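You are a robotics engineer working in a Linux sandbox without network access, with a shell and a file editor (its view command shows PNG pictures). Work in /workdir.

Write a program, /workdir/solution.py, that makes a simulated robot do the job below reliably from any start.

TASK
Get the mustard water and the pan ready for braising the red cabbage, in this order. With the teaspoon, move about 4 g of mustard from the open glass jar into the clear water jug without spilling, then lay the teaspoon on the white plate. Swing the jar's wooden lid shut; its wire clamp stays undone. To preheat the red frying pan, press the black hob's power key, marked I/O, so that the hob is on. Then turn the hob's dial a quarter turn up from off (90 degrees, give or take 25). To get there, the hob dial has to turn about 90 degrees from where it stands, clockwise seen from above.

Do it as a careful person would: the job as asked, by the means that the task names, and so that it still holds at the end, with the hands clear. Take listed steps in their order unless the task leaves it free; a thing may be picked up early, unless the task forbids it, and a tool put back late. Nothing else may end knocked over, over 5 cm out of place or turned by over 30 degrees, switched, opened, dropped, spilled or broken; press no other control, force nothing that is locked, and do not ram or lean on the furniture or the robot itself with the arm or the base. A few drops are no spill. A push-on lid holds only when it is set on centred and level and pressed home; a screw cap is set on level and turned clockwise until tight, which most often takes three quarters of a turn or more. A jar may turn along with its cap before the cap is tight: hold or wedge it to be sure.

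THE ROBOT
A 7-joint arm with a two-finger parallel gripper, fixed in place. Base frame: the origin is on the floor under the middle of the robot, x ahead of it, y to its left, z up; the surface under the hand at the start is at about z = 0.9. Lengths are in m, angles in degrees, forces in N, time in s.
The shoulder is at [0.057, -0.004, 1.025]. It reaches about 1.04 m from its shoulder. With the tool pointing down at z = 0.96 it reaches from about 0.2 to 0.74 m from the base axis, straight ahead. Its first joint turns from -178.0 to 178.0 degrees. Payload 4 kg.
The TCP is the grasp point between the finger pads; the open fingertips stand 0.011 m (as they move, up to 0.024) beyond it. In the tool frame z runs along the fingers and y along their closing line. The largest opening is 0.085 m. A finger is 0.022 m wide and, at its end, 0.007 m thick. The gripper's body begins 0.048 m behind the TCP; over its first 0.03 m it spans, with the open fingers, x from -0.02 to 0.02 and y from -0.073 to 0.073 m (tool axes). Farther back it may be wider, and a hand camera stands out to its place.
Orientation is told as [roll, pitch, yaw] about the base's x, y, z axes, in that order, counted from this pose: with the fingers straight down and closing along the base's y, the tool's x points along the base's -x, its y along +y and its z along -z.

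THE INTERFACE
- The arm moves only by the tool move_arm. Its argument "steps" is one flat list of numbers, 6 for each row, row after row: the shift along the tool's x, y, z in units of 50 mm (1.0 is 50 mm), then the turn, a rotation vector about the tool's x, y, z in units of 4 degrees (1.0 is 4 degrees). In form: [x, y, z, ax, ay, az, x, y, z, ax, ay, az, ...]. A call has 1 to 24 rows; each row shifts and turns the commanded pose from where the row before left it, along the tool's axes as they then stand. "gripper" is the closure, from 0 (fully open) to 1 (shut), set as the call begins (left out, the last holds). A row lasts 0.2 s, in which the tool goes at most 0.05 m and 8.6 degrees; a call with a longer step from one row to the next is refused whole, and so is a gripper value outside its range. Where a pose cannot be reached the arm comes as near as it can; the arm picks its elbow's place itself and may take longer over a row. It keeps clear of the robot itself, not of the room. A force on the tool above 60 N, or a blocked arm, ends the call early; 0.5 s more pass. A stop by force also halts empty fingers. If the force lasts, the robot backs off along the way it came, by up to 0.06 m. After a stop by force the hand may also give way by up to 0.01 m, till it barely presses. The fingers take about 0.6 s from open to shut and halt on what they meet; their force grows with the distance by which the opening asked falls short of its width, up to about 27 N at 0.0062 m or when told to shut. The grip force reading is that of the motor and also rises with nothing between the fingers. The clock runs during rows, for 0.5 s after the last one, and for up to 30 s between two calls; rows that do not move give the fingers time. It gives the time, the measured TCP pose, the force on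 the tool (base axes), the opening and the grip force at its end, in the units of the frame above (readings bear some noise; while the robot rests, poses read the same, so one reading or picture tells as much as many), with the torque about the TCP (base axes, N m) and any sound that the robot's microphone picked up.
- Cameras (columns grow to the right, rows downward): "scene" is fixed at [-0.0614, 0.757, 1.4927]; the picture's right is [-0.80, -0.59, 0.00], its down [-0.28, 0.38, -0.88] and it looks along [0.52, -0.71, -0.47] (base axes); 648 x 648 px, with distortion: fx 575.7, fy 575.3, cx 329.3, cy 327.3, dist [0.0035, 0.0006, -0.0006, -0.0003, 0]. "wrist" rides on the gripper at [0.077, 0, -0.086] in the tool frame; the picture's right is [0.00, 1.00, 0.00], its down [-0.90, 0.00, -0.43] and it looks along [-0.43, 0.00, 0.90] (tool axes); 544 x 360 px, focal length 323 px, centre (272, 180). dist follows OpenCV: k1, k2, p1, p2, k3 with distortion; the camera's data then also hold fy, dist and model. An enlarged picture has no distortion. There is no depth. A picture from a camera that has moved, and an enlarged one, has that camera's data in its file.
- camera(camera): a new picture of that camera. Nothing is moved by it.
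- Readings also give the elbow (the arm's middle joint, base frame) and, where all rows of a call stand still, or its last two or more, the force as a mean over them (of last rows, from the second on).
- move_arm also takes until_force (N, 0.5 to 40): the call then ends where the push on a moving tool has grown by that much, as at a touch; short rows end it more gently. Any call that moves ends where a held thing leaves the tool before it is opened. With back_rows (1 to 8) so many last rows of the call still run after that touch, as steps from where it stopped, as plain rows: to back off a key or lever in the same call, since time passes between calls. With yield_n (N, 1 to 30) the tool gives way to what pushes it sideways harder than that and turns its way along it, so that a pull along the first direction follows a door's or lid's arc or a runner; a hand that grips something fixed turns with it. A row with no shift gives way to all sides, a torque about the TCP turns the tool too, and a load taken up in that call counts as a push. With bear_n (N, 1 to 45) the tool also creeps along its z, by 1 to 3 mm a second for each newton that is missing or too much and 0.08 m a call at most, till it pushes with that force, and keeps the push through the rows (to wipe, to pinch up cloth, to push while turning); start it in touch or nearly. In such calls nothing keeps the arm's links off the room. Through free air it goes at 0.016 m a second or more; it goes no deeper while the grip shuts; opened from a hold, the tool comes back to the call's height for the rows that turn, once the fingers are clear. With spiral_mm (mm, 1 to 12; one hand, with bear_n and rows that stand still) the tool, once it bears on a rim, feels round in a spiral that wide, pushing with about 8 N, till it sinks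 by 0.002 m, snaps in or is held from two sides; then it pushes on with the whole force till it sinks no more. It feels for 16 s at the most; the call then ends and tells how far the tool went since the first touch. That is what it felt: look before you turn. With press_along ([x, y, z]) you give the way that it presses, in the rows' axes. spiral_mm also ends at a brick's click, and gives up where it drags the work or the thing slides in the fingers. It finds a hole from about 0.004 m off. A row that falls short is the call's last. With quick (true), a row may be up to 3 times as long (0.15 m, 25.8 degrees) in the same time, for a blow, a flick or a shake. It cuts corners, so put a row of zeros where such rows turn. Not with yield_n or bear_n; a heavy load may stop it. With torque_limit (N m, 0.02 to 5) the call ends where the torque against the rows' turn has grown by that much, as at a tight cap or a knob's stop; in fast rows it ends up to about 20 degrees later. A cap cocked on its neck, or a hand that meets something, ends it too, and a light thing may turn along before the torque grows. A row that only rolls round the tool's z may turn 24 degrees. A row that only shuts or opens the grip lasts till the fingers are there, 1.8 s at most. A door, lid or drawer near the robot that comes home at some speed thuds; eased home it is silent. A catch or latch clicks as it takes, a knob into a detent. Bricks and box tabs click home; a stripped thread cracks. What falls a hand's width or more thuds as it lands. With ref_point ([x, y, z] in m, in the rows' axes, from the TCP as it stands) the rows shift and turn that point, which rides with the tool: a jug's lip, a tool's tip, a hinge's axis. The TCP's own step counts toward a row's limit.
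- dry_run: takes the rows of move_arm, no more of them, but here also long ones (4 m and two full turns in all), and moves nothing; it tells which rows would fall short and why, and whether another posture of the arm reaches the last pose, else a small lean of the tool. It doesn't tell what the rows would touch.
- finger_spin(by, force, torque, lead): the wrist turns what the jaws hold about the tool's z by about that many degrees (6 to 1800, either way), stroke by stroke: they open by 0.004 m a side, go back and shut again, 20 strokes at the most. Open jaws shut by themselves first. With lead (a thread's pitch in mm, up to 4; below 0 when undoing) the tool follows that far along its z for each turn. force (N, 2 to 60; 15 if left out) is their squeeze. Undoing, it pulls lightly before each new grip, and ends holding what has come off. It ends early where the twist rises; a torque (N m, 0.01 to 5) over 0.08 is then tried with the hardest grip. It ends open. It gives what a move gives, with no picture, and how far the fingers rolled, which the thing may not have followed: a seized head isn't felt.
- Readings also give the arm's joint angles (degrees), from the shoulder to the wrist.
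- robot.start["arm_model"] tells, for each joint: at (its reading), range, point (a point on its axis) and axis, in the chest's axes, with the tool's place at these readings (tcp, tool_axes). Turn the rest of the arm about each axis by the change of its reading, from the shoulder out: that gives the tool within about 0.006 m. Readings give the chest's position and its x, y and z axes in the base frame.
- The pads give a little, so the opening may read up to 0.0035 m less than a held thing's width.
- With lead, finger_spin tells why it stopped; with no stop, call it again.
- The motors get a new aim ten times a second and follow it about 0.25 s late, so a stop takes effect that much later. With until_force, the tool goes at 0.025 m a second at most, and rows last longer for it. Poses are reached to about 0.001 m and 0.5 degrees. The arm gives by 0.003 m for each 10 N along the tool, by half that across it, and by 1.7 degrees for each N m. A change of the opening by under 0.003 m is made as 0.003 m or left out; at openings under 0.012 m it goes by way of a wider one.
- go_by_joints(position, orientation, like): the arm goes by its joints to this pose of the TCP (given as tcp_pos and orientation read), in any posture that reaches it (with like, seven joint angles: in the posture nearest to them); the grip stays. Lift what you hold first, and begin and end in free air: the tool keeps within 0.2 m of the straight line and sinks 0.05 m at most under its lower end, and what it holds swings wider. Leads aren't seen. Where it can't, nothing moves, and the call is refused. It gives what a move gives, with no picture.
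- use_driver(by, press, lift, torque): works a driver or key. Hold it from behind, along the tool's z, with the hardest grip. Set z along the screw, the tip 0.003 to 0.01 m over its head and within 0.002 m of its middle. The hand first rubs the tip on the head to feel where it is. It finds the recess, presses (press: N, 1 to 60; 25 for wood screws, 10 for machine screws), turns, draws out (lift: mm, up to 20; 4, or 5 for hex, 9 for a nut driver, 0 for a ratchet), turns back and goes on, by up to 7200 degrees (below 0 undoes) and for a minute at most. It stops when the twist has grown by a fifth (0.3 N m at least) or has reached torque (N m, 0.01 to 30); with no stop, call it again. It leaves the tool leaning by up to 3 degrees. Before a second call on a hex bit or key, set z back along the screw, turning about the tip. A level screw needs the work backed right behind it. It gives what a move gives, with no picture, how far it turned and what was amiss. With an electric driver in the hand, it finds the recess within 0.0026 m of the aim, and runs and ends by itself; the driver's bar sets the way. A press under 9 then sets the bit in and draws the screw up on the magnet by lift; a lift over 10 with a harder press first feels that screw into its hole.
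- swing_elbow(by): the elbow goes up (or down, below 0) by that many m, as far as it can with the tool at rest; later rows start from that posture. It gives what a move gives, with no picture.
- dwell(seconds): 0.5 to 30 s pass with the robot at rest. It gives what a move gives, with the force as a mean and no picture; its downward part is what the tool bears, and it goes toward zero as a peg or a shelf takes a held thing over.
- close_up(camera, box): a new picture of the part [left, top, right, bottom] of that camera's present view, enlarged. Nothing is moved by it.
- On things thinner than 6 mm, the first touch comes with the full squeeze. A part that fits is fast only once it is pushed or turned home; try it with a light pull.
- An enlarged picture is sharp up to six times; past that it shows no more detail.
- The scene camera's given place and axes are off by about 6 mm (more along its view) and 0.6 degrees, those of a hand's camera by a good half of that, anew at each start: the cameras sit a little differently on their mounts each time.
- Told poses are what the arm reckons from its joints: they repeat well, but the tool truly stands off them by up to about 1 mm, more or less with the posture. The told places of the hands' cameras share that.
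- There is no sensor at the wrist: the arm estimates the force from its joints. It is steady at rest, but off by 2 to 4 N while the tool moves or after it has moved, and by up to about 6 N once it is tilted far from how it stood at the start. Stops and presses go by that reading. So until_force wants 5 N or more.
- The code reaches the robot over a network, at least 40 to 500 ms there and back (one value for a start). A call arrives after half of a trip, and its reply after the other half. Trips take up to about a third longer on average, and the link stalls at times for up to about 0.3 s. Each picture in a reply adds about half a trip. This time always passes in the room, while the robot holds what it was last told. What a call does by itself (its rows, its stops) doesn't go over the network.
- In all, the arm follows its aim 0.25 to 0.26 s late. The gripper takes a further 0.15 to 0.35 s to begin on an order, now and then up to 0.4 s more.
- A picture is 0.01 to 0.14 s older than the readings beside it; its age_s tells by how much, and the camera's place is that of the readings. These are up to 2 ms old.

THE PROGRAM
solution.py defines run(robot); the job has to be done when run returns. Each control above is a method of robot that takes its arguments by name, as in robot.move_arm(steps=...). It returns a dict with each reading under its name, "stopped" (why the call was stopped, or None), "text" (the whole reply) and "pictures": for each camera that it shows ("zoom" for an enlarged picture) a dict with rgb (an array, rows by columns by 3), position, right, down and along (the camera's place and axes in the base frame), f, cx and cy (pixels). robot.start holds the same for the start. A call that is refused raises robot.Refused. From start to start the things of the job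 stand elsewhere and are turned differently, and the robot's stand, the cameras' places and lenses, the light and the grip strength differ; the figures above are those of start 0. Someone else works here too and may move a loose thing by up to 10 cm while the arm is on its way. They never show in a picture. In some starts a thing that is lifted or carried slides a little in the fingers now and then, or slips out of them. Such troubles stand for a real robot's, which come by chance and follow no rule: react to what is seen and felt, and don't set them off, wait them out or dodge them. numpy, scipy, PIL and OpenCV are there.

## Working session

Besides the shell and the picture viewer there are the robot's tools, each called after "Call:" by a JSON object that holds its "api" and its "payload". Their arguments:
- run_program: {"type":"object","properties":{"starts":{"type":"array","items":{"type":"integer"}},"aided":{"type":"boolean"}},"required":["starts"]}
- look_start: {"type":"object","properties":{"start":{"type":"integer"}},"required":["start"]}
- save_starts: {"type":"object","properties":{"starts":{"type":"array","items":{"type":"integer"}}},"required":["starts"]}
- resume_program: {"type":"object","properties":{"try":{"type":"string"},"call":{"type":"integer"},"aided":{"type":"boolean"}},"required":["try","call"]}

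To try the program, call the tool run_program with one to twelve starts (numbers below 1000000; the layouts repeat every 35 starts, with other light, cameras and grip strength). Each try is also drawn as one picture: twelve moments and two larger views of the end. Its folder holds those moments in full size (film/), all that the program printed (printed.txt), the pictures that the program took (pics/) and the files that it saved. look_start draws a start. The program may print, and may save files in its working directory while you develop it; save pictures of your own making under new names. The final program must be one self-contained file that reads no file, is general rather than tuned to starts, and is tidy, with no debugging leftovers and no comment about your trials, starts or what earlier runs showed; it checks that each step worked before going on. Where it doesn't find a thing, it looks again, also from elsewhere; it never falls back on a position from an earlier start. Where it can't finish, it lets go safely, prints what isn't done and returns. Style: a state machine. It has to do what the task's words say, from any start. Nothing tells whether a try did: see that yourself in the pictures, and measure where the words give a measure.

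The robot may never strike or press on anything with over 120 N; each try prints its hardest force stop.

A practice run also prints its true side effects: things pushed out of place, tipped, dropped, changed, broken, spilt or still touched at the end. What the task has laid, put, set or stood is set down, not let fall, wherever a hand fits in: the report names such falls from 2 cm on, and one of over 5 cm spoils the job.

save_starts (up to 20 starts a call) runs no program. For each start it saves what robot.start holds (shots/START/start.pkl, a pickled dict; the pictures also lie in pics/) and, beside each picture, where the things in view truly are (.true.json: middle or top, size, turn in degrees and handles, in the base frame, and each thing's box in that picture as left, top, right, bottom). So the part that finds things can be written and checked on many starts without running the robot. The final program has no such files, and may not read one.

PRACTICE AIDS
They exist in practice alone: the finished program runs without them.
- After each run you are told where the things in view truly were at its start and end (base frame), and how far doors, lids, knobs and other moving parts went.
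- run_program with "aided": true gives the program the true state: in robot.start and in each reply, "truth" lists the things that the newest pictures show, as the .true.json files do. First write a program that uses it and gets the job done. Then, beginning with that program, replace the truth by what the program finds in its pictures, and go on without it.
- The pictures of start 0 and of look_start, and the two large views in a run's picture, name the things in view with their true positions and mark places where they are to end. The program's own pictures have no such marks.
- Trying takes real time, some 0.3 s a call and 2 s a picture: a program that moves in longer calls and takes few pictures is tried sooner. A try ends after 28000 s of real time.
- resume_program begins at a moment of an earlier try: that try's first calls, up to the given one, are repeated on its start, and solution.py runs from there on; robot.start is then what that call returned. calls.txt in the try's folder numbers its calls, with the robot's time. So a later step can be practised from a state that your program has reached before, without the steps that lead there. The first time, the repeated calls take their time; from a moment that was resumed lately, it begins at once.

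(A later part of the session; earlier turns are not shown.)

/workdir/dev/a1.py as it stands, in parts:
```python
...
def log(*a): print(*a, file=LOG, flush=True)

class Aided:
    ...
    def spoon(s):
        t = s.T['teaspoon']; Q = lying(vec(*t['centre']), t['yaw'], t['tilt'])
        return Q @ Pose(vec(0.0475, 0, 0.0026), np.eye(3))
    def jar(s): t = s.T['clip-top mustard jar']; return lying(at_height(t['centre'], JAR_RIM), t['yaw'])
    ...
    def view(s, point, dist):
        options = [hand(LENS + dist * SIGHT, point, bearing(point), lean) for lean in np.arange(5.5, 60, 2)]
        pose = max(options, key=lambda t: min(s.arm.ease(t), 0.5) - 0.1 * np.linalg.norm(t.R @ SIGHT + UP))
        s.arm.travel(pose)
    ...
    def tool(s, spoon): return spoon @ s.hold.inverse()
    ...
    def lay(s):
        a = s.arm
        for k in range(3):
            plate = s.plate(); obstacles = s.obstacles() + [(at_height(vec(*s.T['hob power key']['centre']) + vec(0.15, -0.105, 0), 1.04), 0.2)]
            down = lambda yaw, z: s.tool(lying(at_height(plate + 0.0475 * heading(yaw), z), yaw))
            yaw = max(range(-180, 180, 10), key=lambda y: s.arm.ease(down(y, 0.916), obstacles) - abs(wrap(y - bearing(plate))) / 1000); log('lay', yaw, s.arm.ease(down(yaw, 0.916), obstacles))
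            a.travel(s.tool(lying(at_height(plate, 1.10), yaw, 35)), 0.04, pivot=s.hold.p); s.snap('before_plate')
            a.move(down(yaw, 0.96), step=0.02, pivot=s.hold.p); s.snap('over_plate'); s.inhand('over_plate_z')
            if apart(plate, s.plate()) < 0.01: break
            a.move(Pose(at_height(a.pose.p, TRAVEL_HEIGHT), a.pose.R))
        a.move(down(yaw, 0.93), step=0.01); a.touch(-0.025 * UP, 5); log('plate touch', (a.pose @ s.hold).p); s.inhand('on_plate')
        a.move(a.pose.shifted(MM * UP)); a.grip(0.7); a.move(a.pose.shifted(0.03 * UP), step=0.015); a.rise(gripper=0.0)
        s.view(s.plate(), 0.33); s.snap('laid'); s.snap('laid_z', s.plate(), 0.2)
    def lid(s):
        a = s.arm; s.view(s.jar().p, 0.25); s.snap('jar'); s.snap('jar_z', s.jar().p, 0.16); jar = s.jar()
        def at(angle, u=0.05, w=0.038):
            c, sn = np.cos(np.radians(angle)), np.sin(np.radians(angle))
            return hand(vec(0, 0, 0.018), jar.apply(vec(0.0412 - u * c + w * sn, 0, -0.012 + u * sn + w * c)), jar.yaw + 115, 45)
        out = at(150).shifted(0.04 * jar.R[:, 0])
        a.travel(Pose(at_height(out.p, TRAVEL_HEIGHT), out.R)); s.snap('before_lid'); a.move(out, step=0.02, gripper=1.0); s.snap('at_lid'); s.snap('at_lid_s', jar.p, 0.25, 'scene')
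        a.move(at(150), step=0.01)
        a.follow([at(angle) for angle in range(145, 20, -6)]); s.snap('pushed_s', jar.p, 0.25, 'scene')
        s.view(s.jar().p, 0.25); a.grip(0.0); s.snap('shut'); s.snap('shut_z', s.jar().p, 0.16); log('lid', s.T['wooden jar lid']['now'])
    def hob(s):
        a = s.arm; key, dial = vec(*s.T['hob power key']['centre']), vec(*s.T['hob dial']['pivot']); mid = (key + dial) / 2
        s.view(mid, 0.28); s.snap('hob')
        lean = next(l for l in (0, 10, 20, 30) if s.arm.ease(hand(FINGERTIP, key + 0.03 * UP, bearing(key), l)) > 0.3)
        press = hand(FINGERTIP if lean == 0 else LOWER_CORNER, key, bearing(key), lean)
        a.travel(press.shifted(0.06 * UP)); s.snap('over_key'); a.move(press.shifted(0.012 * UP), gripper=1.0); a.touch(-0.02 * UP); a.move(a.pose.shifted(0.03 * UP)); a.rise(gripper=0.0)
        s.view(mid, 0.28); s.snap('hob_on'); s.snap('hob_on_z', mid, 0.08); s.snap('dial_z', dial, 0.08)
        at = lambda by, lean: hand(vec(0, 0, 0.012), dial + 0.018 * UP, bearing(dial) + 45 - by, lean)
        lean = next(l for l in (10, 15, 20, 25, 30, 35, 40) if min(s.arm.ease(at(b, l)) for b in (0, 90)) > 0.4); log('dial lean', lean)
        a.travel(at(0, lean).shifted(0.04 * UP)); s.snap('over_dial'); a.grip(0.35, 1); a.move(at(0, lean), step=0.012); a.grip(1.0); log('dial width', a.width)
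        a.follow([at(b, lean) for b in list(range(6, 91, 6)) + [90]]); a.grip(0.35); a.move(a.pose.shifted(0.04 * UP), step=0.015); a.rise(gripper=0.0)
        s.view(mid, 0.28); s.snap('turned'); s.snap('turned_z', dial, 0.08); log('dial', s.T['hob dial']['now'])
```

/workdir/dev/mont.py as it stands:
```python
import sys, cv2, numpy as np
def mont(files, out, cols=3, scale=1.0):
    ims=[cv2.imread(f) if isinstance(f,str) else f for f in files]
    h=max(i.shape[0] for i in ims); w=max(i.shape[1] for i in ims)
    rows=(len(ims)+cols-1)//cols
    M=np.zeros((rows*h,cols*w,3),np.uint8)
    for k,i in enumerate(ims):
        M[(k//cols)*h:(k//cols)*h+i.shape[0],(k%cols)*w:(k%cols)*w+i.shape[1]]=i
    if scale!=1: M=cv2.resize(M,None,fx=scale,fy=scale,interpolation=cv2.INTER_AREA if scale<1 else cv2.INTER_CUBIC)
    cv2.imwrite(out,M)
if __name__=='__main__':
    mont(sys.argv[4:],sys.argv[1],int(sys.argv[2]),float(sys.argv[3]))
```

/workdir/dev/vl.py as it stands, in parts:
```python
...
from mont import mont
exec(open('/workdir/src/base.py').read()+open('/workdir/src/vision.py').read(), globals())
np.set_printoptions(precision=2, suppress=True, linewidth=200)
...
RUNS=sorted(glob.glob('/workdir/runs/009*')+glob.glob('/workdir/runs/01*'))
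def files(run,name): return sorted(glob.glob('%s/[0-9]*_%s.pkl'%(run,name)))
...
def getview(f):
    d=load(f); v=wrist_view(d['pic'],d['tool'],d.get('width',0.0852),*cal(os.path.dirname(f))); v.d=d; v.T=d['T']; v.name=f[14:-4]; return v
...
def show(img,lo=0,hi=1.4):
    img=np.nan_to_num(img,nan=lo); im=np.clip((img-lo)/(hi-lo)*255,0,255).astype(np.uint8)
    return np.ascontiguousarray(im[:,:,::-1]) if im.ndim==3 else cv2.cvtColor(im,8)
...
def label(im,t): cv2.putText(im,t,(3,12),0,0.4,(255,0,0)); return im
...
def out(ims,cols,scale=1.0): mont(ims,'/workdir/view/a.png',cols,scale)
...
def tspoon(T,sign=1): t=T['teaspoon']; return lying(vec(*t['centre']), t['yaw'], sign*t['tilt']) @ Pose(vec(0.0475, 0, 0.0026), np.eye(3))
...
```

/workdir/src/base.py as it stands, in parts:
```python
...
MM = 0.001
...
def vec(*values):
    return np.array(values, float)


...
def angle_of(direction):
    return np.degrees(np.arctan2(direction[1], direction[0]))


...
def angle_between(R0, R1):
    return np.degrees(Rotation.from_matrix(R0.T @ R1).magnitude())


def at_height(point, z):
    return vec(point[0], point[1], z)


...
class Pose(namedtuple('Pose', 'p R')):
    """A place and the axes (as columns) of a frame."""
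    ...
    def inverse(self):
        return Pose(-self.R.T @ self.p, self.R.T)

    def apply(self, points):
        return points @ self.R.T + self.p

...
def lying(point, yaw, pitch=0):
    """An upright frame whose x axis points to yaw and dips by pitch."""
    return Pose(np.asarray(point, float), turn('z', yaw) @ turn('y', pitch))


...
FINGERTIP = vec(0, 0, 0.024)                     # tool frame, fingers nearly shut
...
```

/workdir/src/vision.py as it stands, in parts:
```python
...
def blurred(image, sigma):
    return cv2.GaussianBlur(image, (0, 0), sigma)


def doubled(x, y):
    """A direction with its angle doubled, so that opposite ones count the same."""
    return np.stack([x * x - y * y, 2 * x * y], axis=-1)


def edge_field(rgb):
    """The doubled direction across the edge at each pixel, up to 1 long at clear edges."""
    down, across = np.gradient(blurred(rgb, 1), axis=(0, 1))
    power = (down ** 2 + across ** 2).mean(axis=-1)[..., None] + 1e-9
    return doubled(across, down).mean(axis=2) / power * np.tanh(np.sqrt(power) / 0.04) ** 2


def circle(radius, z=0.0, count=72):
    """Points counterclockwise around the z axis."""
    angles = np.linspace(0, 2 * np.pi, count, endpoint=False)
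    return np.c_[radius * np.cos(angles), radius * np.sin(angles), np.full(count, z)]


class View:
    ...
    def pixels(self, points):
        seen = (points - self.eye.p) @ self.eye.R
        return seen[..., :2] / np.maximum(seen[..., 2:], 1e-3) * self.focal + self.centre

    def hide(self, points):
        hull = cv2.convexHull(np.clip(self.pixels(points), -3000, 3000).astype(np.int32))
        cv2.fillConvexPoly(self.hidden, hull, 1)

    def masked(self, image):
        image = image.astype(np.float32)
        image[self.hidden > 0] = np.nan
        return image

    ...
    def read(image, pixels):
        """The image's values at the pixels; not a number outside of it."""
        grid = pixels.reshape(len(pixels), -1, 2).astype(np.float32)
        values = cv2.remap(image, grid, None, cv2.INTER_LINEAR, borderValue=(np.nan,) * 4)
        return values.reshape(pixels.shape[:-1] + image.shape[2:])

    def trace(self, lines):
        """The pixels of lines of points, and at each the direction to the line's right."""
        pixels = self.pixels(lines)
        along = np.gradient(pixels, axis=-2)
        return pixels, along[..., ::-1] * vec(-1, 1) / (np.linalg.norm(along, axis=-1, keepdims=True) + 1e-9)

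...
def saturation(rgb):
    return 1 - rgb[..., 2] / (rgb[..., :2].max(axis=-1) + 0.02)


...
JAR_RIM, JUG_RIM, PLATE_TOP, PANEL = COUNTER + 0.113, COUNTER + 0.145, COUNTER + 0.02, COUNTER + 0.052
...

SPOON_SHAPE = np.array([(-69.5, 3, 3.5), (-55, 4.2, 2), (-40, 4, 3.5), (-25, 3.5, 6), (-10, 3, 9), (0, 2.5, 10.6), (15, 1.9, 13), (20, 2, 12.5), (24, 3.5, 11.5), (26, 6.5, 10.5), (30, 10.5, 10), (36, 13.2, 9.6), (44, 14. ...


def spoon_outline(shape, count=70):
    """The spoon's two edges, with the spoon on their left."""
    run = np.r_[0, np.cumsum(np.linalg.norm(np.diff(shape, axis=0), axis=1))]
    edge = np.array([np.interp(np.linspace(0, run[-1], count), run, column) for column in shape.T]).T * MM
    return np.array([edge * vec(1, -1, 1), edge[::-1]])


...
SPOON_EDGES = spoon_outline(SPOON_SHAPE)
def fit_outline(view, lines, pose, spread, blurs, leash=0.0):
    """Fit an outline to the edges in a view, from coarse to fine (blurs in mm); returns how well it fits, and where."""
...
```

```bash
cd /workdir && python3 - <<'E'
s=open('src/vision.py').read()
a=s.index("SPOON_SHAPE = "); b=s.index("def spoon_outline(")
s=s[:a]+'''# The teaspoon's edge (mm), from the handle's end to the bowl's tip. Its frame has its origin in the middle of the
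# bowl's rim and its x axis toward the tip.
SPOON_SHAPE = np.array([
    (-116, 2.6, -6.5), (-114.5, 4, -6.6), (-102.5, 4.4, -7.4), (-87.5, 3.7, -6), (-72.5, 3.1, -3.6),
    (-57.5, 2.4, -0.6), (-47.5, 2.2, 1.4), (-32.5, 2, 4.2), (-26.2, 2.4, 2.4), (-23.2, 3.8, 0.8), (-20.8, 7.1, 0.5),
    (-16.4, 10.8, 0.4), (-10.4, 13.4, 0.4), (-2.4, 14.35, 0.4), (3.6, 13.8, 0.4), (9.6, 12.15, 0.4),
    (15.6, 9.35, 0.5), (20, 6.3, 0.8), (22.6, 2.3, 0.9)])


'''+s[b:]
s+='''

def fit_held_spoon(view, tool, hold):
    """The teaspoon's pose in the tool frame; between the pads it may have slid and tipped."""
    pads = Pose(at_height(hold.inverse().apply(vec(0, 0, 0.015)), -0.003) * vec(1, 0, 1), np.eye(3))
    lines = SPOON_EDGES[:, :] - pads.p
    score, pose = fit_outline(view, lines, tool @ hold @ pads, (7, 1, 1.5, 2, 4, 1), (1.5, 0.6, 0.2), LEASH)
    return score, tool.inverse() @ pose @ pads.inverse()
LEASH=0.002
'''
open('src/vision.py','w').write(s)
E
cd dev && cat > t13.py <<'E'
from vl import *
import vl
A=[]
for r in RUNS:
    hold=None
    for f in sorted(glob.glob(r+'/*.pkl')):
        n=os.path.basename(f)[3:-4]
        if n not in ('gripped','lifted','before_jar_z','over_jar','scooped','level','over_jug_z','poured','over_plate_z'): continue
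        v=getview(f); tool=v.d['tool']
        if v.d['width']<0.004 or 'teaspoon' not in v.d['fresh']: continue
        if n=='gripped': t=tspoon(v.T); hold=tool.inverse()@lying(at_height(t.p,0.9096),t.yaw)
        t0=time.time(); s,h=fit_held_spoon(v,tool,hold); t0=time.time()-t0
        est=tool@h; T=min((tspoon(v.T,k) for k in (1,-1)),key=lambda T:angle_between(T.R,est.R)); d=T.inverse()@est; sl=hold.inverse()@tool.inverse()@T
        e=np.r_[d.p*1000,Rotation.from_matrix(d.R).as_rotvec(degrees=True)]; A.append(np.r_[e,s])
        if np.abs(e[:3]).max()>2.5 or abs(e[4])>3 or s<0.25 or '-v' in sys.argv: print(v.name.ljust(28),'%.2f'%s,e,'slide',sl.p*1000,'%.1f'%t0)
A=np.array(A); print(len(A),np.median(A,0),A.std(0),np.percentile(np.abs(A),90,axis=0))
E
python3 t13.py
```

```text
009_start0/21_before_jar_z   0.22 [-3.63  1.32  8.48  2.38 -7.02  0.8 ] slide [-0.39  0.77 -0.73] 0.3
010_start2/25_level          0.23 [ 4.5   0.93 -7.79 -0.1   6.18  0.07] slide [-0.97 -0.49 -0.69] 0.3
010_start5/24_scooped        0.28 [ 1.54  1.35 -3.33  0.17  2.06 -0.72] slide [-1.48 -1.6  -2.88] 0.3
010_start5/25_level          0.22 [ 1.62 -0.04 -4.23 -0.13  2.19 -0.84] slide [-1.25 -0.2  -2.08] 0.3
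011_start1/25_level          0.29 [ 2.41  1.32 -4.44 -0.03  3.08  0.95] slide [-0.01 -1.2   0.87] 0.3
011_start1/28_before_jar_z   0.28 [-2.04 -0.21  2.7  -0.46 -2.38 -0.03] slide [-5.75 -0.03 -2.86] 0.3
011_start1/31_scooped        0.23 [ 0.97  0.5  -0.15 -0.39 -0.88 -0.06] slide [-10.21  -0.48  -3.48] 0.3
011_start1/36_over_jar       0.24 [ 0.44 -0.19  1.45  0.03 -1.43 -0.06] slide [-12.49  -0.02  -5.87] 0.4
011_start10/28_before_jar_z  0.17 [-5.71 -1.36  9.69 -0.14 -7.46 -1.11] slide [-4.59  1.05 -2.69] 0.3
011_start10/35_before_jar_z  0.17 [ -7.59  -1.14  17.21   0.23 -15.25  -0.68] slide [-11.87   1.36  -5.31] 0.3
011_start10/36_over_jar      0.22 [ 1.53 -0.1   0.1   1.18 -0.99 -0.03] slide [-16.82   0.59  -7.38] 0.3
011_start10/38_scooped       0.19 [ 1.03  0.71 -0.8   0.07 -0.52 -0.03] slide [-16.42   0.12  -6.81] 0.3
011_start4/18_gripped        0.28 [-0.05 -0.66  3.67  0.89 -4.82 -0.11] slide [ 0.    0.   -4.15] 0.3
011_start4/19_lifted         0.35 [ 0.68 -0.66  2.67  0.76 -4.15  0.08] slide [ 0.09  0.09 -3.55] 0.3
011_start4/24_scooped        0.38 [ 0.94  0.36 -4.03  0.95  2.9  -0.46] slide [-0.27 -0.6   2.9 ] 0.3
011_start4/31_scooped        0.39 [ 0.66  0.64 -2.54  0.66  1.85 -0.22] slide [ 0.12 -0.63  1.23] 0.3
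011_start4/32_level          0.38 [ 1.09  0.55 -2.55  0.74  2.01 -0.32] slide [-0.33 -0.63  1.1 ] 0.3
011_start4/38_scooped        0.37 [ 1.54  1.13 -3.2   0.76  2.41 -0.1 ] slide [-0.34 -1.1   1.35] 0.3
011_start4/39_level          0.39 [ 0.02 -0.01 -2.71  0.73  1.93 -0.31] slide [ 0.22 -0.08  1.54] 0.3
011_start7/25_level          0.28 [ 1.64  0.49 -4.08 -0.1   2.13  0.32] slide [ 0.83 -1.12  0.41] 0.3
011_start8/18_gripped        0.25 [ 0.22  0.44 -0.43 -0.29  0.01  0.08] slide [ 0.    0.   -0.83] 0.4
011_start9/25_gripped        0.31 [ 0.14  0.28  3.    0.95 -3.83 -0.09] slide [ 0.    0.   -3.32] 0.4
011_start9/26_lifted         0.33 [ 1.2  -0.04  2.74  0.92 -3.47  0.03] slide [-0.64  0.41 -3.22] 0.4
011_start9/31_scooped        0.37 [ 1.49  0.17 -2.92  0.33  2.07  0.32] slide [0.02 0.62 1.4 ] 0.4
011_start9/32_level          0.32 [ 0.75 -0.17 -2.84  0.52  1.99  0.1 ] slide [-0.1   1.    1.86] 0.4
102 [ 0.76  0.19 -0.36 -0.27 -0.34  0.02  0.32] [1.33 0.6  2.7  0.94 2.29 0.44 0.05] [1.61 1.03 3.18 1.49 2.41 0.75 0.38]
```

```bash
cd /workdir && python3 - <<'E'
s=open('src/vision.py').read()
a=s.index("def fit_held_spoon(")
s=s[:a]+'''def fit_held_spoon(view, tool, hold):
    """The teaspoon's pose in the tool frame; between the pads it may have slid and tipped."""
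    pads = vec(hold.inverse().apply(FINGERTIP)[0] - 0.012, 0, -0.003)
    lines = spoon_outline(SPOON_SHAPE[5:], 45) - pads
    fits = [fit_outline(view, lines, tool @ hold @ lying(pads + vec(slide * MM, 0, 0), 0), (2.5, 0.7, 1, 1.5, 2.5, 0.7),
                        (0.7, 0.2), 0.003) for slide in (0, -5, -10, 5)]
    score, pose = max(fits, key=lambda fit: fit[0])
    return score, tool.inverse() @ pose @ lying(-pads, 0)
'''
open('src/vision.py','w').write(s)
s=open('dev/vl.py').read()
s+='''
def tspoon_signed(T):
    t=T['teaspoon']; S=np.array([-69.5,-55,-40,-25,-10,0,15,20,30,36,44,50,56,62,66,69.5]); H=np.array([1.5,0,1.5,4,7,8.6,11.3,11,4.5,2,.4,0,.6,2.5,5,9.5])
    lo=np.c_[S-47.5,0*S,H-9.6]*MM; hi=SPOON_SHAPE*vec(1,0,1)*MM
    return min((tspoon(T,k) for k in (1,-1)),key=lambda P:abs(P.apply(lo)[:,2].min()-t['foot_top_z'][0])+abs(P.apply(hi)[:,2].max()-t['foot_top_z'][1]))
'''
open('dev/vl.py','w').write(s)
E
cd dev; sed -i "s/T=min((tspoon(v.T,k) for k in (1,-1)),key=lambda T:angle_between(T.R,est.R))/T=tspoon_signed(v.T)/" t13.py; python3 t13.py
```

```text
009_start0/21_before_jar_z   0.50 [-18.76  -0.02 -42.33  -0.53  57.59   0.04] slide [-24.92   0.85  38.33] 0.7
009_start0/22_over_jar       0.59 [-30.52  -0.49 -47.31   0.3   73.34  -0.23] slide [-37.11   1.55  43.5 ] 0.7
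009_start0/29_poured         0.50 [-92.04  -0.52 -22.26   0.21 158.    -3.35] slide [-92.67   1.02  13.42] 0.6
009_start3/24_before_jar_z   0.57 [-21.63  -0.28 -43.5   -1.06  59.94   0.2 ] slide [-26.41   0.09  39.96] 0.5
009_start3/25_over_jar       0.66 [-33.43  -0.67 -47.76  -0.85  75.71   0.09] slide [-37.91   0.66  43.94] 0.6
009_start3/32_poured         0.49 [-92.28  -0.08 -20.17  -0.64 160.58   1.54] slide [-92.91   0.16  11.65] 0.7
010_start2/21_before_jar_z   0.57 [-33.26   1.32 -48.78  -1.09  76.23   1.58] slide [-39.75  -1.1   43.7 ] 0.7
010_start2/22_over_jar       0.67 [-33.97   1.55 -48.26  -0.93  77.1    1.08] slide [-40.42  -1.42  44.18] 0.7
010_start3/21_before_jar_z   0.57 [-32.11  -0.89 -47.29  -1.23  73.7    1.08] slide [-36.53   0.37  43.67] 0.5
010_start3/22_over_jar       0.66 [-32.45  -0.34 -47.14  -1.06  73.69   1.21] slide [-36.38   0.05  44.02] 0.6
010_start5/21_before_jar_z   0.54 [-34.92   0.83 -49.55   1.67  77.65  -1.7 ] slide [-41.09  -1.06  43.15] 0.8
010_start5/22_over_jar       0.61 [-35.8    0.55 -48.48   0.5   77.47  -0.79] slide [-39.73  -1.04  43.98] 0.5
010_start5/24_scooped        0.56 [ 0.54  1.52 -4.11  0.49  3.44 -0.55] slide [-1.61 -1.61  0.44] 0.6
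010_start5/25_level          0.41 [-0.34  0.18 -4.02  0.53  3.46 -0.62] slide [-1.38 -0.2   1.24] 0.6
010_start6/21_before_jar_z   0.60 [-33.6    0.75 -48.64  -0.41  76.01  -0.05] slide [-39.45  -1.32  44.36] 0.5
010_start6/22_over_jar       0.64 [-33.38   0.42 -48.66  -1.25  75.71   0.4 ] slide [-39.2   -1.42  44.2 ] 0.5
011_start1/21_before_jar_z   0.50 [-33.44   0.59 -48.74  -1.09  75.81   1.31] slide [-38.28  -0.76  44.24] 0.6
011_start1/22_over_jar       0.61 [-32.78  -0.38 -48.42  -1.43  75.45   0.78] slide [-38.6    0.02  44.25] 0.6
011_start1/28_before_jar_z   0.48 [-36.02  -0.05 -49.7   -1.31  78.54   1.13] slide [-45.66  -0.23  43.49] 0.4
011_start1/29_over_jar       0.51 [-35.92   0.14 -49.12  -0.42  79.43   1.17] slide [-45.95  -0.14  43.77] 0.4
011_start1/31_scooped        0.38 [ 1.25  0.56 -7.51 -0.39  6.9   0.04] slide [-10.6   -0.48   3.14] 0.6
011_start1/32_level          0.50 [ 0.78  0.81 -6.01 -0.61  5.75  0.75] slide [-9.82 -0.79  1.66] 0.5
011_start1/35_before_jar_z   0.48 [-39.92   0.16 -49.94  -0.18  82.99   0.56] slide [-53.99  -0.27  43.49] 0.5
011_start1/36_over_jar       0.41 [-40.61  -0.2  -50.72   0.04  84.43  -0.15] slide [-55.17   0.17  43.  ] 0.5
011_start1/38_scooped        0.41 [ 1.03  0.85 -9.14 -0.38  8.89  0.78] slide [-13.1   -0.77   3.52] 0.6
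011_start1/39_level          0.56 [ 0.65 -0.24 -8.95 -0.55  9.07 -0.05] slide [-12.98   0.19   3.44] 0.6
011_start1/43_over_plate_z   0.50 [ 1.1  -0.66 -8.45 -0.72  9.1  -0.07] slide [-13.35   0.59   2.83] 0.6
011_start10/21_before_jar_z  0.53 [-34.59   0.35 -48.43   0.19  77.31   0.29] slide [-39.2    0.45  43.89] 0.7
011_start10/22_over_jar      0.62 [-34.37   0.26 -48.87  -0.01  77.23   0.52] slide [-39.28   0.56  44.02] 0.6
011_start10/24_scooped       0.61 [ 0.97  0.01 -2.48 -0.6   3.09  0.1 ] slide [-0.31  1.03  0.82] 0.7
011_start10/25_level         0.58 [ 1.11 -0.11 -3.36 -0.16  2.85  0.37] slide [-0.47  1.15  1.85] 0.7
011_start10/28_before_jar_z  0.48 [-36.74  -0.19 -50.11  -0.25  79.82   0.01] slide [-45.06   0.94  43.17] 0.6
011_start10/29_over_jar      0.53 [-36.2   -0.33 -49.82  -0.01  79.67  -0.07] slide [-45.54   1.22  43.64] 0.6
011_start10/31_scooped       0.52 [ 0.89 -0.49 -5.19 -0.25  5.35 -0.44] slide [-4.57  1.45  1.66] 0.7
011_start10/32_level         0.54 [ 1.02  1.05 -5.68 -0.24  5.55  0.46] slide [-4.74 -0.09  2.23] 0.6
011_start10/35_before_jar_z  0.46 [-41.97  -0.59 -51.12   0.32  85.58  -0.45] slide [-54.8    1.14  43.33] 0.6
011_start10/36_over_jar      0.38 [-44.83  -0.09 -51.48   0.82  88.48  -0.91] slide [-60.9    0.48  43.44] 0.6
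011_start10/38_scooped       0.32 [  0.02   0.61 -12.56   0.28  13.45  -0.71] slide [-17.06   0.13   4.77] 0.6
011_start10/39_level         0.49 [  0.21   0.16 -12.36  -0.19  13.51  -0.68] slide [-17.38   0.49   4.58] 0.5
011_start10/43_over_plate_z  0.47 [  0.24  -0.38 -12.17  -0.36  13.4   -0.62] slide [-17.44   1.01   4.37] 0.6
011_start4/18_gripped        0.46 [ 0.24 -0.67 -4.59  1.37  5.15 -0.2 ] slide [-0.45  0.    4.13] 0.5
011_start4/19_lifted         0.61 [ 0.5  -0.67 -5.41  1.07  5.56  0.03] slide [-0.37  0.09  4.73] 0.6
011_start4/21_before_jar_z   0.52 [-26.36   1.02 -45.85   0.92  65.18  -0.71] slide [-31.45  -1.49  42.82] 0.5
011_start4/22_over_jar       0.47 [-26.85   0.38 -45.3    0.48  65.64  -0.65] slide [-31.22  -1.43  43.3 ] 0.5
011_start4/24_scooped        0.63 [ 0.8   0.37 -4.01  1.35  2.6  -0.45] slide [-0.27 -0.6   2.9 ] 0.5
011_start4/28_before_jar_z   0.49 [-26.17   0.52 -44.48   0.57  65.38  -0.89] slide [-30.71  -0.81  42.34] 0.5
011_start4/29_over_jar       0.48 [-27.22   0.65 -45.37   1.17  66.81  -0.74] slide [-31.91  -0.57  42.7 ] 0.6
011_start4/35_before_jar_z   0.53 [-26.85  -0.32 -46.37   0.55  66.74  -0.61] slide [-32.11   0.04  42.23] 0.5
011_start4/36_over_jar       0.50 [-27.25   0.39 -45.24   0.93  66.86  -1.1 ] slide [-31.61  -0.48  42.55] 0.5
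011_start4/38_scooped        0.60 [ 0.76  1.14 -2.62  2.76  1.97 -0.26] slide [-0.34 -1.1   1.35] 0.5
011_start4/39_level          0.65 [ 0.29  0.02 -2.95  0.81  1.95 -0.24] slide [ 0.22 -0.08  1.54] 0.6
011_start7/19_lifted         0.53 [ 1.84  1.14 -2.51 -0.77  1.4   0.57] slide [-0.36 -1.56  1.94] 0.5
011_start7/21_before_jar_z   0.51 [-33.22   0.08 -48.55  -1.71  75.68   1.02] slide [-37.91  -0.93  44.22] 0.5
011_start7/22_over_jar       0.62 [-33.11   0.13 -48.74  -1.26  75.89   1.55] slide [-38.88  -0.49  44.43] 0.4
011_start7/25_level          0.55 [ 0.32  0.41 -2.55 -0.73  1.43  0.22] slide [ 0.73 -1.11  2.07] 0.4
011_start7/28_before_jar_z   0.49 [-33.83   0.07 -48.88  -1.72  75.78   1.15] slide [-38.14  -0.97  44.66] 0.4
011_start7/29_over_jar       0.60 [-34.11   0.3  -49.16  -1.41  75.9    1.29] slide [-38.46  -1.11  45.05] 0.4
011_start7/31_scooped        0.61 [ 1.24  0.52 -2.61 -0.97  1.69 -0.01] slide [ 0.   -1.2   1.73] 0.5
011_start7/32_level          0.56 [ 1.    0.36 -3.09 -0.42  1.23  0.29] slide [ 0.22 -1.04  2.26] 0.5
011_start7/36_over_plate_z   0.63 [ 1.19 -0.1  -3.4  -0.37  2.71  0.54] slide [-0.09 -0.69  2.43] 0.5
011_start9/25_gripped        0.53 [ 0.72  0.29 -3.97  1.28  4.15 -0.17] slide [-0.36  0.    3.31] 0.4
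011_start9/26_lifted         0.56 [ 1.37 -0.03 -3.89  1.08  4.65 -0.05] slide [-1.01  0.41  3.41] 0.6
011_start9/28_before_jar_z   0.57 [-27.47  -0.88 -45.81   1.12  67.69  -1.38] slide [-31.57   1.22  42.39] 0.6
011_start9/29_over_jar       0.57 [-27.67  -0.13 -45.87   1.04  67.75  -0.87] slide [-31.74   0.49  42.63] 0.6
011_start9/32_level          0.53 [ 0.49 -0.16 -2.56  0.63  1.73  0.09] slide [-0.1   1.    1.86] 0.6
102 [ 0.48  0.17 -4.06 -0.4   4.4   0.02  0.55] [19.68  0.56 21.49  0.88 38.84  0.71  0.07] [35.71  0.9  48.88  1.31 77.63  1.15  0.63]
```

```bash
cd /workdir/dev; sed -i "s/T=tspoon_signed(v.T)/T=min((tspoon(v.T,k) for k in (1,-1)),key=lambda T:angle_between(T.R,est.R))/" t13.py; python3 t13.py | tail -22
```

```text
011_start4/18_gripped        0.46 [-0.14 -0.67  3.73  1.38 -4.85 -0.08] slide [ 0.    0.   -4.15] 0.5
011_start4/19_lifted         0.61 [ 0.26 -0.67  2.97  1.06 -4.44  0.12] slide [ 0.09  0.09 -3.55] 0.6
011_start4/24_scooped        0.63 [ 0.8   0.37 -4.01  1.35  2.6  -0.45] slide [-0.27 -0.6   2.9 ] 0.6
011_start4/38_scooped        0.60 [ 0.76  1.14 -2.62  2.76  1.97 -0.26] slide [-0.34 -1.1   1.35] 0.5
011_start4/39_level          0.65 [ 0.29  0.02 -2.95  0.81  1.95 -0.24] slide [ 0.22 -0.08  1.54] 0.6
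011_start9/25_gripped        0.53 [ 0.44  0.29  2.76  1.29 -3.85 -0.08] slide [ 0.    0.   -3.32] 0.5
011_start9/26_lifted         0.56 [ 1.08 -0.03  2.92  1.08 -3.35  0.02] slide [-0.64  0.41 -3.22] 0.5
011_start9/32_level          0.53 [ 0.49 -0.16 -2.56  0.63  1.73  0.09] slide [-0.1   1.    1.86] 0.5
102 [ 0.76  0.17 -0.42 -0.44 -0.31 -0.05  0.55] [0.51 0.56 1.14 1.02 1.13 0.33 0.07] [1.37 0.9  2.24 1.59 1.58 0.55 0.63]
```

```bash
cd /workdir && cat >> src/vision.py <<'E'


def hide_spoon(view, spoon):
    for part in SPOON_SHAPE[:10], SPOON_SHAPE[9:]:
        corners = [part * vec(1, side, 1) + vec(ahead, side * 1.5, dz)
                   for side in (1, -1) for ahead in (-1.5, 1.5) for dz in (1, -3)]
        view.hide(spoon.apply(np.vstack(corners) * MM))
E
cd dev && cat > t14.py <<'E'
from vl import *
Z=np.arange(0.985,1.022,0.002); Rr=0.02+0.0005*np.arange(36); M=np.zeros((len(Z),len(Rr))); N=0
for r in RUNS[0],RUNS[1],RUNS[3],RUNS[6],RUNS[7],RUNS[11]:
    for n in 'jar_z','over_jar','scooped','before_jar_z':
        v=getview(files(r,n)[0]); c=vec(*v.T['clip-top mustard jar']['centre'])
        if n!='jar_z': hide_spoon(v,tspoon(v.T))
        g=v.masked(blurred(saturation(v.rgb),1))
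        for i,z in enumerate(Z): M[i]+=np.nanmean(v.read(g,v.pixels(at_height(c,z)+np.array([circle(rr) for rr in Rr]))),1)
        N+=1
print('    ',' '.join('%2d'%(x*1000) for x in Rr))
for z,m in zip(Z,M/N): print('%4d'%(z*1000),' '.join('%2d'%(x*100) for x in m))
E
python3 t14.py 2>/dev/null
```

```text
     20 20 21 21 22 22 23 23 24 24 25 25 26 26 27 27 28 28 29 29 30 30 31 31 32 32 33 33 34 34 35 35 36 36 37 37
```

```bash
cd /workdir/dev; sed -i 's/M\[i\]+=np.nanmean(v.read(g,v.pixels(at_height(c,z)+np.array(\[circle(rr) for rr in Rr\]))),1)/M[i]+=np.nan_to_num(np.nanmean(v.read(g,v.pixels(at_height(c,z)+np.array([circle(rr) for rr in Rr]))),1),nan=0.9)/' t14.py; python3 t14.py 2>&1 | grep -v -i 'warn\|enumerate'
```

```text
     20 20 21 21 22 22 23 23 24 24 25 25 26 26 27 27 28 28 29 29 30 30 31 31 32 32 33 33 34 34 35 35 36 36 37 37
 985 89 89 89 90 90 90 90 90 91 90 91 91 90 90 88 84 81 78 75 70 65 58 52 46 42 39 38 39 43 47 51 54 56 57 57 57
 987 89 89 90 90 90 90 90 90 91 91 91 91 90 89 87 83 80 77 73 68 62 56 49 44 40 38 38 41 45 49 52 54 56 57 57 57
 989 89 89 90 90 90 91 91 91 91 91 91 91 90 88 86 82 79 75 71 66 60 53 47 41 38 36 38 42 46 50 53 55 56 57 57 57
 991 89 89 90 90 90 91 91 91 91 91 91 91 90 87 85 81 77 73 69 64 57 50 43 39 36 36 39 43 48 51 54 55 56 57 57 58
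 993 89 89 90 91 91 92 92 91 91 91 91 91 89 86 83 80 75 71 67 61 54 46 40 36 34 36 40 45 49 52 54 55 56 57 57 58
 995 89 90 91 91 92 92 92 92 92 92 92 91 89 85 82 77 73 69 64 58 50 43 37 34 34 37 42 47 51 54 55 56 57 57 57 57
 997 90 91 91 92 92 92 92 92 92 92 92 90 87 84 80 75 71 67 61 54 46 39 35 33 34 39 44 49 53 55 56 56 57 57 57 57
 999 91 91 92 92 93 93 93 93 93 92 91 89 86 82 77 73 68 64 57 49 42 36 33 33 36 42 47 51 54 55 56 56 57 57 57 57
1000 92 93 93 93 93 94 93 93 93 92 91 88 83 79 74 70 65 60 53 45 38 34 33 35 39 45 50 53 54 55 55 56 57 57 57 57
1003 93 94 93 93 94 94 94 94 93 92 89 85 80 75 71 67 63 57 49 42 36 34 34 36 42 47 51 53 54 55 56 57 57 57 57 57
1004 94 94 94 94 94 95 94 94 93 91 87 83 77 72 68 64 60 53 45 39 35 34 35 39 44 49 52 54 55 56 56 57 57 57 57 57
1007 95 95 95 95 95 95 94 93 92 90 85 80 74 70 66 62 56 49 42 36 34 34 37 42 47 51 54 55 55 56 56 57 57 57 57 56
1008 95 95 95 95 95 94 94 93 91 87 83 77 73 68 64 59 52 45 38 34 34 36 40 46 50 53 54 55 55 56 56 56 57 56 56 56
1011 95 95 95 95 95 94 93 92 89 85 81 76 71 67 61 55 47 40 36 35 36 39 44 49 52 54 54 55 55 56 56 56 57 56 56 56
1012 95 95 94 94 94 93 92 90 87 84 79 74 69 64 58 51 44 39 36 36 38 42 47 51 53 54 54 55 55 56 56 56 56 56 56 55
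1015 95 94 94 94 93 92 91 89 86 82 77 71 66 61 55 49 43 39 37 37 40 44 49 52 54 54 55 55 56 56 56 56 56 56 55 54
1016 94 94 94 93 93 92 90 87 83 79 74 69 64 59 53 47 42 39 38 39 42 46 50 53 54 55 55 56 56 56 56 56 55 55 54 54
1019 93 93 93 93 92 90 88 84 80 76 72 67 62 57 52 46 42 40 39 41 44 49 52 54 54 55 55 56 56 56 56 55 55 54 53 53
1020 92 92 92 92 90 88 85 82 78 74 69 65 60 56 50 45 42 40 40 43 47 51 53 54 54 55 55 56 56 55 55 54 54 53 53 52
```

```bash
cd /workdir/dev; cat > t15.py <<'E'
from vl import *
from scipy import ndimage
W=np.arange(-0.012,0.036,0.002); Rr=0.014+0.0005*np.arange(44)
for names,ang in (('jar','jar_z','before_jar','before_jar_z'),125),(('shut','shut_z'),0):
  M=np.zeros((len(W),len(Rr))); N=0
  for r in RUNS[0],RUNS[1],RUNS[3],RUNS[6],RUNS[7],RUNS[11]:
    for n in names:
      for f in files(r,n)[:1]:
        v=getview(f); t=v.T['clip-top mustard jar']; ax=v.T['wooden jar lid']['axis']; jar=lying(at_height(t['centre'],JAR_RIM),angle_of(ax)-90)
        lid=jar@lying(vec(0.0412,0,-0.012),0,ang)@lying(vec(-0.0412,0,0),0)
        F=v.masked(blurred(edge_field(v.rgb),0.7))
        for i,w in enumerate(W):
            px,rt=v.trace(lid.apply(np.array([circle(rr,w) for rr in Rr]))); M[i]+=(np.nan_to_num(v.read(F,px))*doubled(rt[...,0],rt[...,1])).sum(-1).mean(1)
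        N+=1
  M/=N; pk=np.argwhere((ndimage.maximum_filter(M,3)==M)&(M>0.15)); print(ang,[(round(W[i]*1000),round(float(Rr[j]*1000),1),round(float(M[i,j]),2)) for i,j in pk])
r=RUNS[0]; ims=[show(getview(files(r,n)[0]).rgb) for n in ('shut_z','laid_z','hob','hob_on_z','dial_z','turned_z','before_plate','over_plate','over_dial')]
out(ims,3)
E
python3 t15.py; ls /workdir/runs/009_start0/*.png | tail -6
```

```text
125 [(-6, 32.0, 0.15), (-2, 29.0, 0.22), (2, 31.0, 0.18), (6, 24.0, 0.7), (10, 26.0, 0.61), (12, 21.0, 0.57), (12, 28.0, 0.5), (14, 24.0, 0.56), (14, 30.5, 0.37), (16, 32.5, 0.43), (22, 30.0, 0.42)]
0 [(0, 35.5, 0.61), (4, 35.0, 0.61), (8, 34.5, 0.62), (12, 34.0, 0.62), (16, 33.5, 0.63), (20, 33.0, 0.64), (24, 32.5, 0.64), (28, 32.0, 0.65), (32, 31.5, 0.66)]
/workdir/runs/009_start0/44_shut_z.png
/workdir/runs/009_start0/45_hob.png
/workdir/runs/009_start0/46_hob_on.png
/workdir/runs/009_start0/47_hob_on_z.png
/workdir/runs/009_start0/48_dial_z.png
/workdir/runs/009_start0/film.pngTraceback (most recent call last):
  File "/workdir/dev/t15.py", line 16, in <module>
    r=RUNS[0]; ims=[show(getview(files(r,n)[0]).rgb) for n in ('shut_z','laid_z','hob','hob_on_z','dial_z','turned_z','before_plate','over_plate','over_dial')]
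                                 ~~~~~~~~~~^^^
IndexError: list index out of range
```

```bash
cd /workdir/dev; ls ../runs/009_start3/*.png | tail -16 | xargs -n1 basename | tr '\n' ' '; cat > t16.py <<'E'
from vl import *
r=RUNS[1]; ims=[label(show(getview(files(r,n)[0]).rgb),n) for n in ('shut_z','laid_z','before_plate','over_plate','before_lid','hob','over_key','hob_on_z','dial_z','over_dial','turned','turned_z') if files(r,n)]
out(ims,4,0.75)
E
python3 t16.py
```

```text
19_spoon_z.png 20_hover.png 21_gripped.png 22_lifted.png 23_before_jar.png 24_before_jar_z.png 25_over_jar.png 26_dipped.png 27_scooped.png 28_before_jug.png 29_over_jug.png 30_over_jug_z.png 31_in_jug.png 32_poured.png 33_after_jug.png film.png Traceback (most recent call last):
  File "/workdir/dev/t16.py", line 3, in <module>
    out(ims,4,0.75)
    ~~~^^^^^^^^^^^^
  File "/workdir/dev/vl.py", line 30, in out
    def out(ims,cols,scale=1.0): mont(ims,'/workdir/view/a.png',cols,scale)
                                 ~~~~^^^^^^^^^^^^^^^^^^^^^^^^^^^^^^^^^^^^^^
  File "/workdir/dev/mont.py", line 4, in mont
    h=max(i.shape[0] for i in ims); w=max(i.shape[1] for i in ims)
ValueError: max() iterable argument is empty
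```

View /workdir/view/a.png

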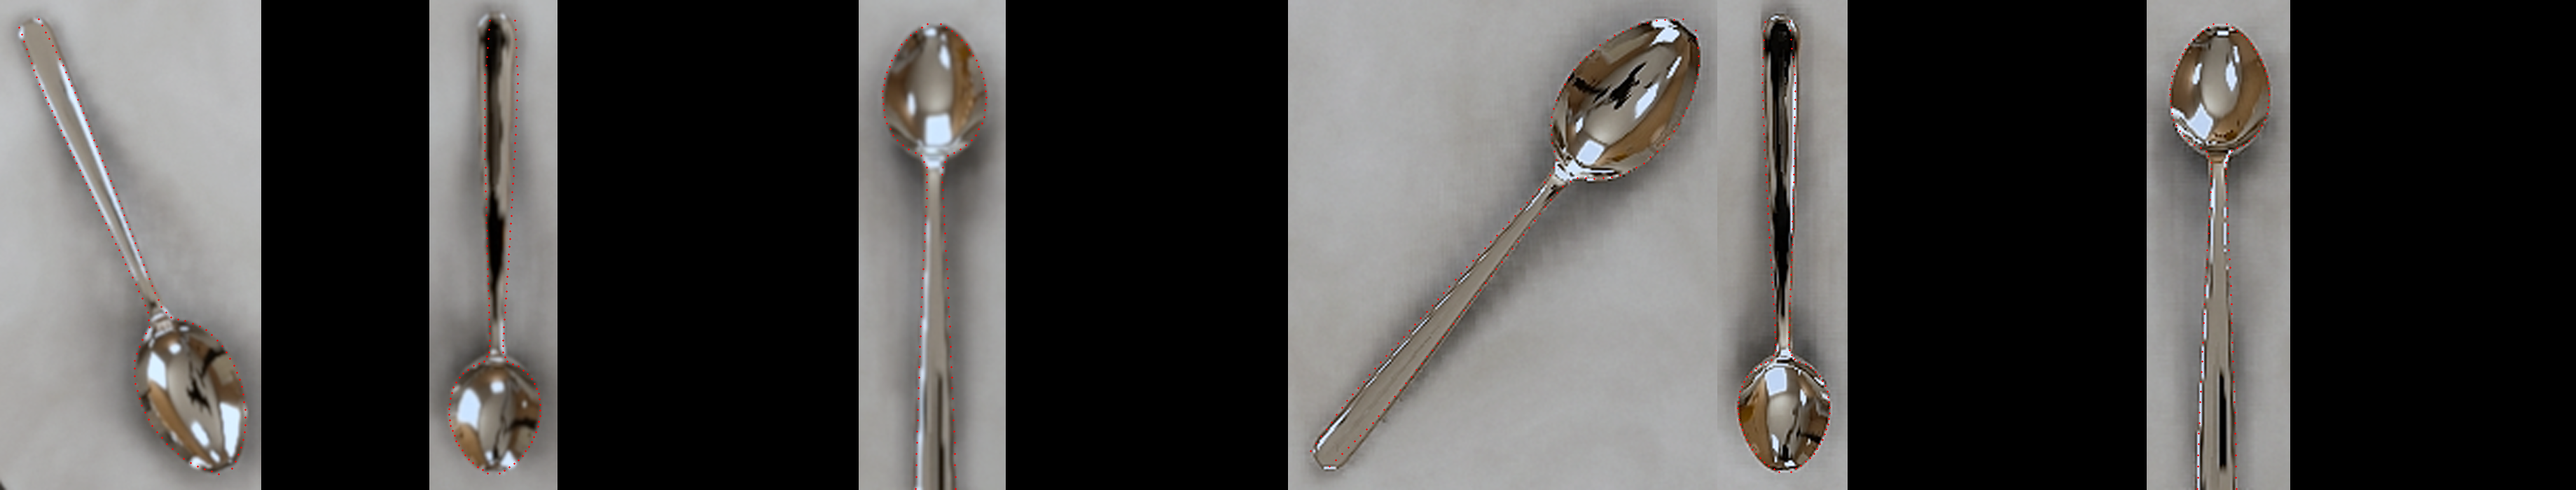

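```bash
cd /workdir/dev; ls ../runs/*/*turned_z.pkl ../runs/*/*hob_on_z.pkl ../runs/*/*shut_z.pkl | tr '\n' ' '; cat > t16.py <<'E'
from vl import *
ims=[]
for n in ('shut_z','laid_z','before_plate','over_plate','before_lid','hob','over_key','hob_on_z','dial_z','over_dial','turned','turned_z'):
    f=sorted(glob.glob('/workdir/runs/*/[0-9]*_%s.pkl'%n))
    if f: v=getview(f[-1]); ims.append(label(show(v.rgb),v.name))
out(ims,4,0.75)
E
python3 t16.py
```

```text
../runs/009_start0/44_shut_z.pkl ../runs/009_start0/47_hob_on_z.pkl ../runs/011_start1/54_shut_z.pkl ../runs/011_start1/58_hob_on_z.pkl ../runs/011_start1/62_turned_z.pkl ../runs/011_start10/54_shut_z.pkl ../runs/011_start10/58_hob_on_z.pkl ../runs/011_start10/62_turned_z.pkl ../runs/011_start7/47_shut_z.pkl ../runs/011_start7/51_hob_on_z.pkl ../runs/011_start7/55_turned_z.pkl ../runs/011_start9/47_shut_z.pkl ../runs/011_start9/51_hob_on_z.pkl ../runs/011_start9/55_turned_z.pkl 
```

View /workdir/view/a.png

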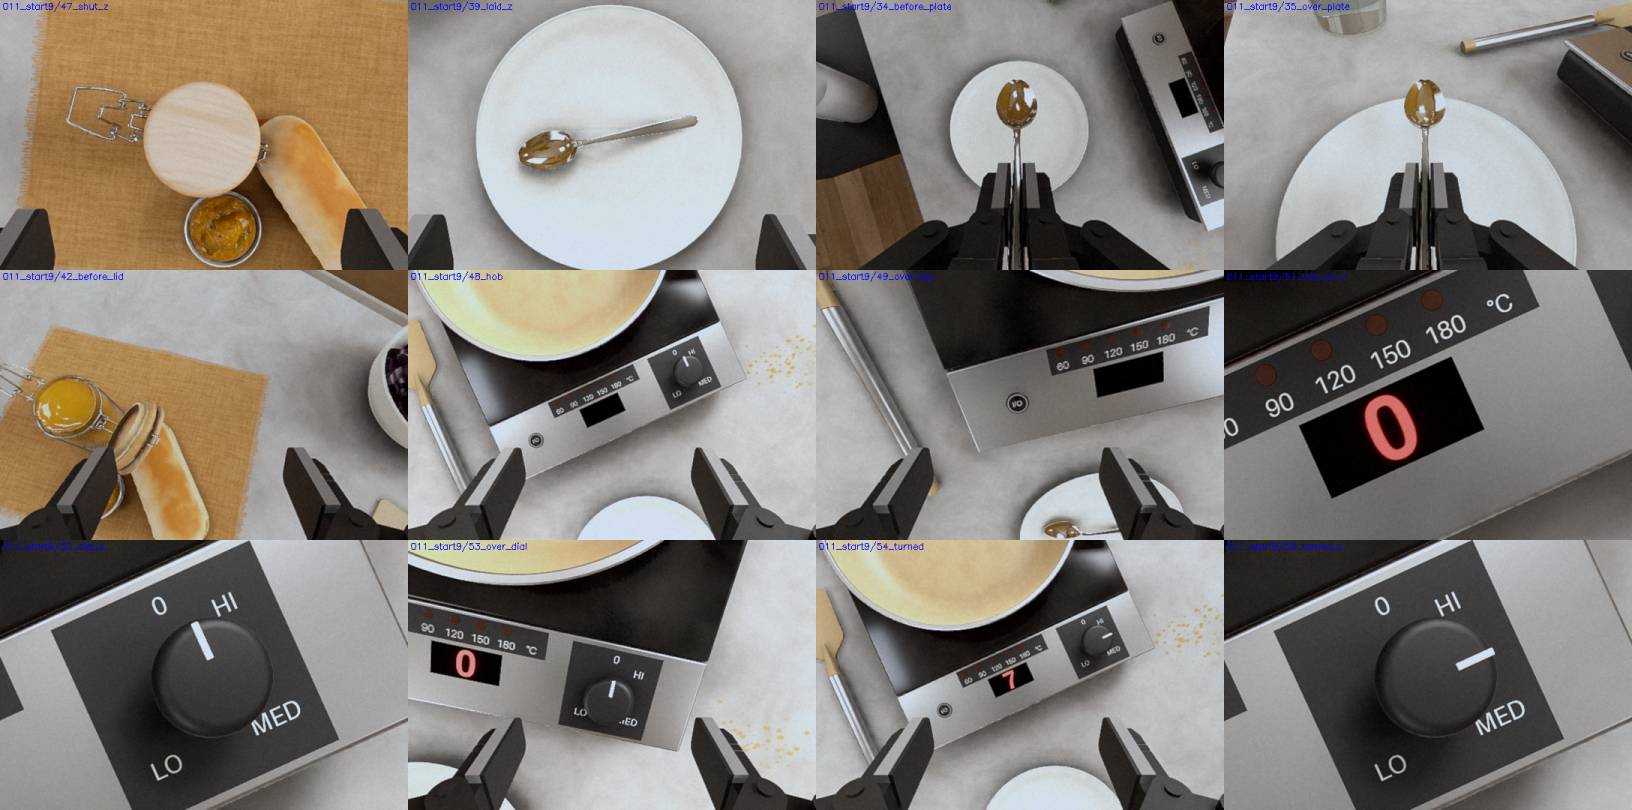

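```bash
cd /workdir/dev; cat > t17.py <<'E'
from vl import *
from scipy.signal import find_peaks
X=np.arange(-160,180,0.25); Y=np.arange(-50,50,0.25); A=[]
for f in sorted(glob.glob('/workdir/runs/*/[0-9]*_hob.pkl')+glob.glob('/workdir/runs/008*/hob.pkl')):
    v=getview(f); k=vec(*v.T['hob power key']['centre']); d=vec(*v.T['hob dial']['pivot']); P=lying(at_height((k+d)/2,0.9525),angle_of(d-k))
    G=P.apply(np.stack(np.broadcast_arrays(X[:,None],Y[None,:],0),-1)*MM); A.append(np.log(v.read(v.masked(v.rgb.mean(2)),v.pixels(G))+0.05))
A=np.nanmean(A,0)
def pk(p,ax): g=np.gradient(ndimage.gaussian_filter1d(p,2)); i=find_peaks(np.abs(g),0.03)[0]; return [(float(ax[j]),round(float(g[j]),2)) for j in i]
for y in -27,0,31: print('y',y,pk(A[:,np.abs(Y-y)<1.5].mean(1),X))
for x in -120,-95,-25,38,67: print('x',x,pk(A[np.abs(X-x)<1.5].mean(0),Y))
E
python3 t17.py 2>/dev/null
```

```text
y -27 [(-136.75, 0.04), (62.25, -0.08), (127.25, 0.08)]
y 0 [(-137.5, 0.04), (-104.5, -0.04), (-102.0, -0.09), (-99.75, 0.07), (-95.0, -0.04), (-91.5, -0.08), (-89.25, 0.09), (-86.0, 0.04), (-34.0, -0.23), (13.75, 0.26), (62.25, -0.08), (84.75, 0.03), (127.25, 0.08)]
y 31 [(-139.0, 0.06), (-64.75, -0.11), (44.25, 0.1), (62.25, -0.07), (127.25, 0.07)]
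x -120 [(-36.75, 0.04), (36.5, -0.13), (39.75, 0.03)]
x -95 [(-36.5, 0.05), (-9.25, -0.03), (-5.75, -0.09), (-2.5, 0.1), (2.75, -0.09), (6.0, 0.1), (9.0, 0.04), (36.75, -0.13)]
x -25 [(-37.0, 0.05), (-10.75, -0.2), (11.0, 0.26), (15.0, -0.09), (22.75, -0.06), (34.0, 0.11), (36.75, -0.13)]
x 38 [(-36.75, 0.05), (15.0, -0.08), (17.5, 0.04), (23.5, -0.05), (34.0, 0.1), (37.25, -0.13)]
x 67 [(-36.5, 0.05), (-32.25, -0.09), (32.75, 0.09), (37.5, -0.13)]
```

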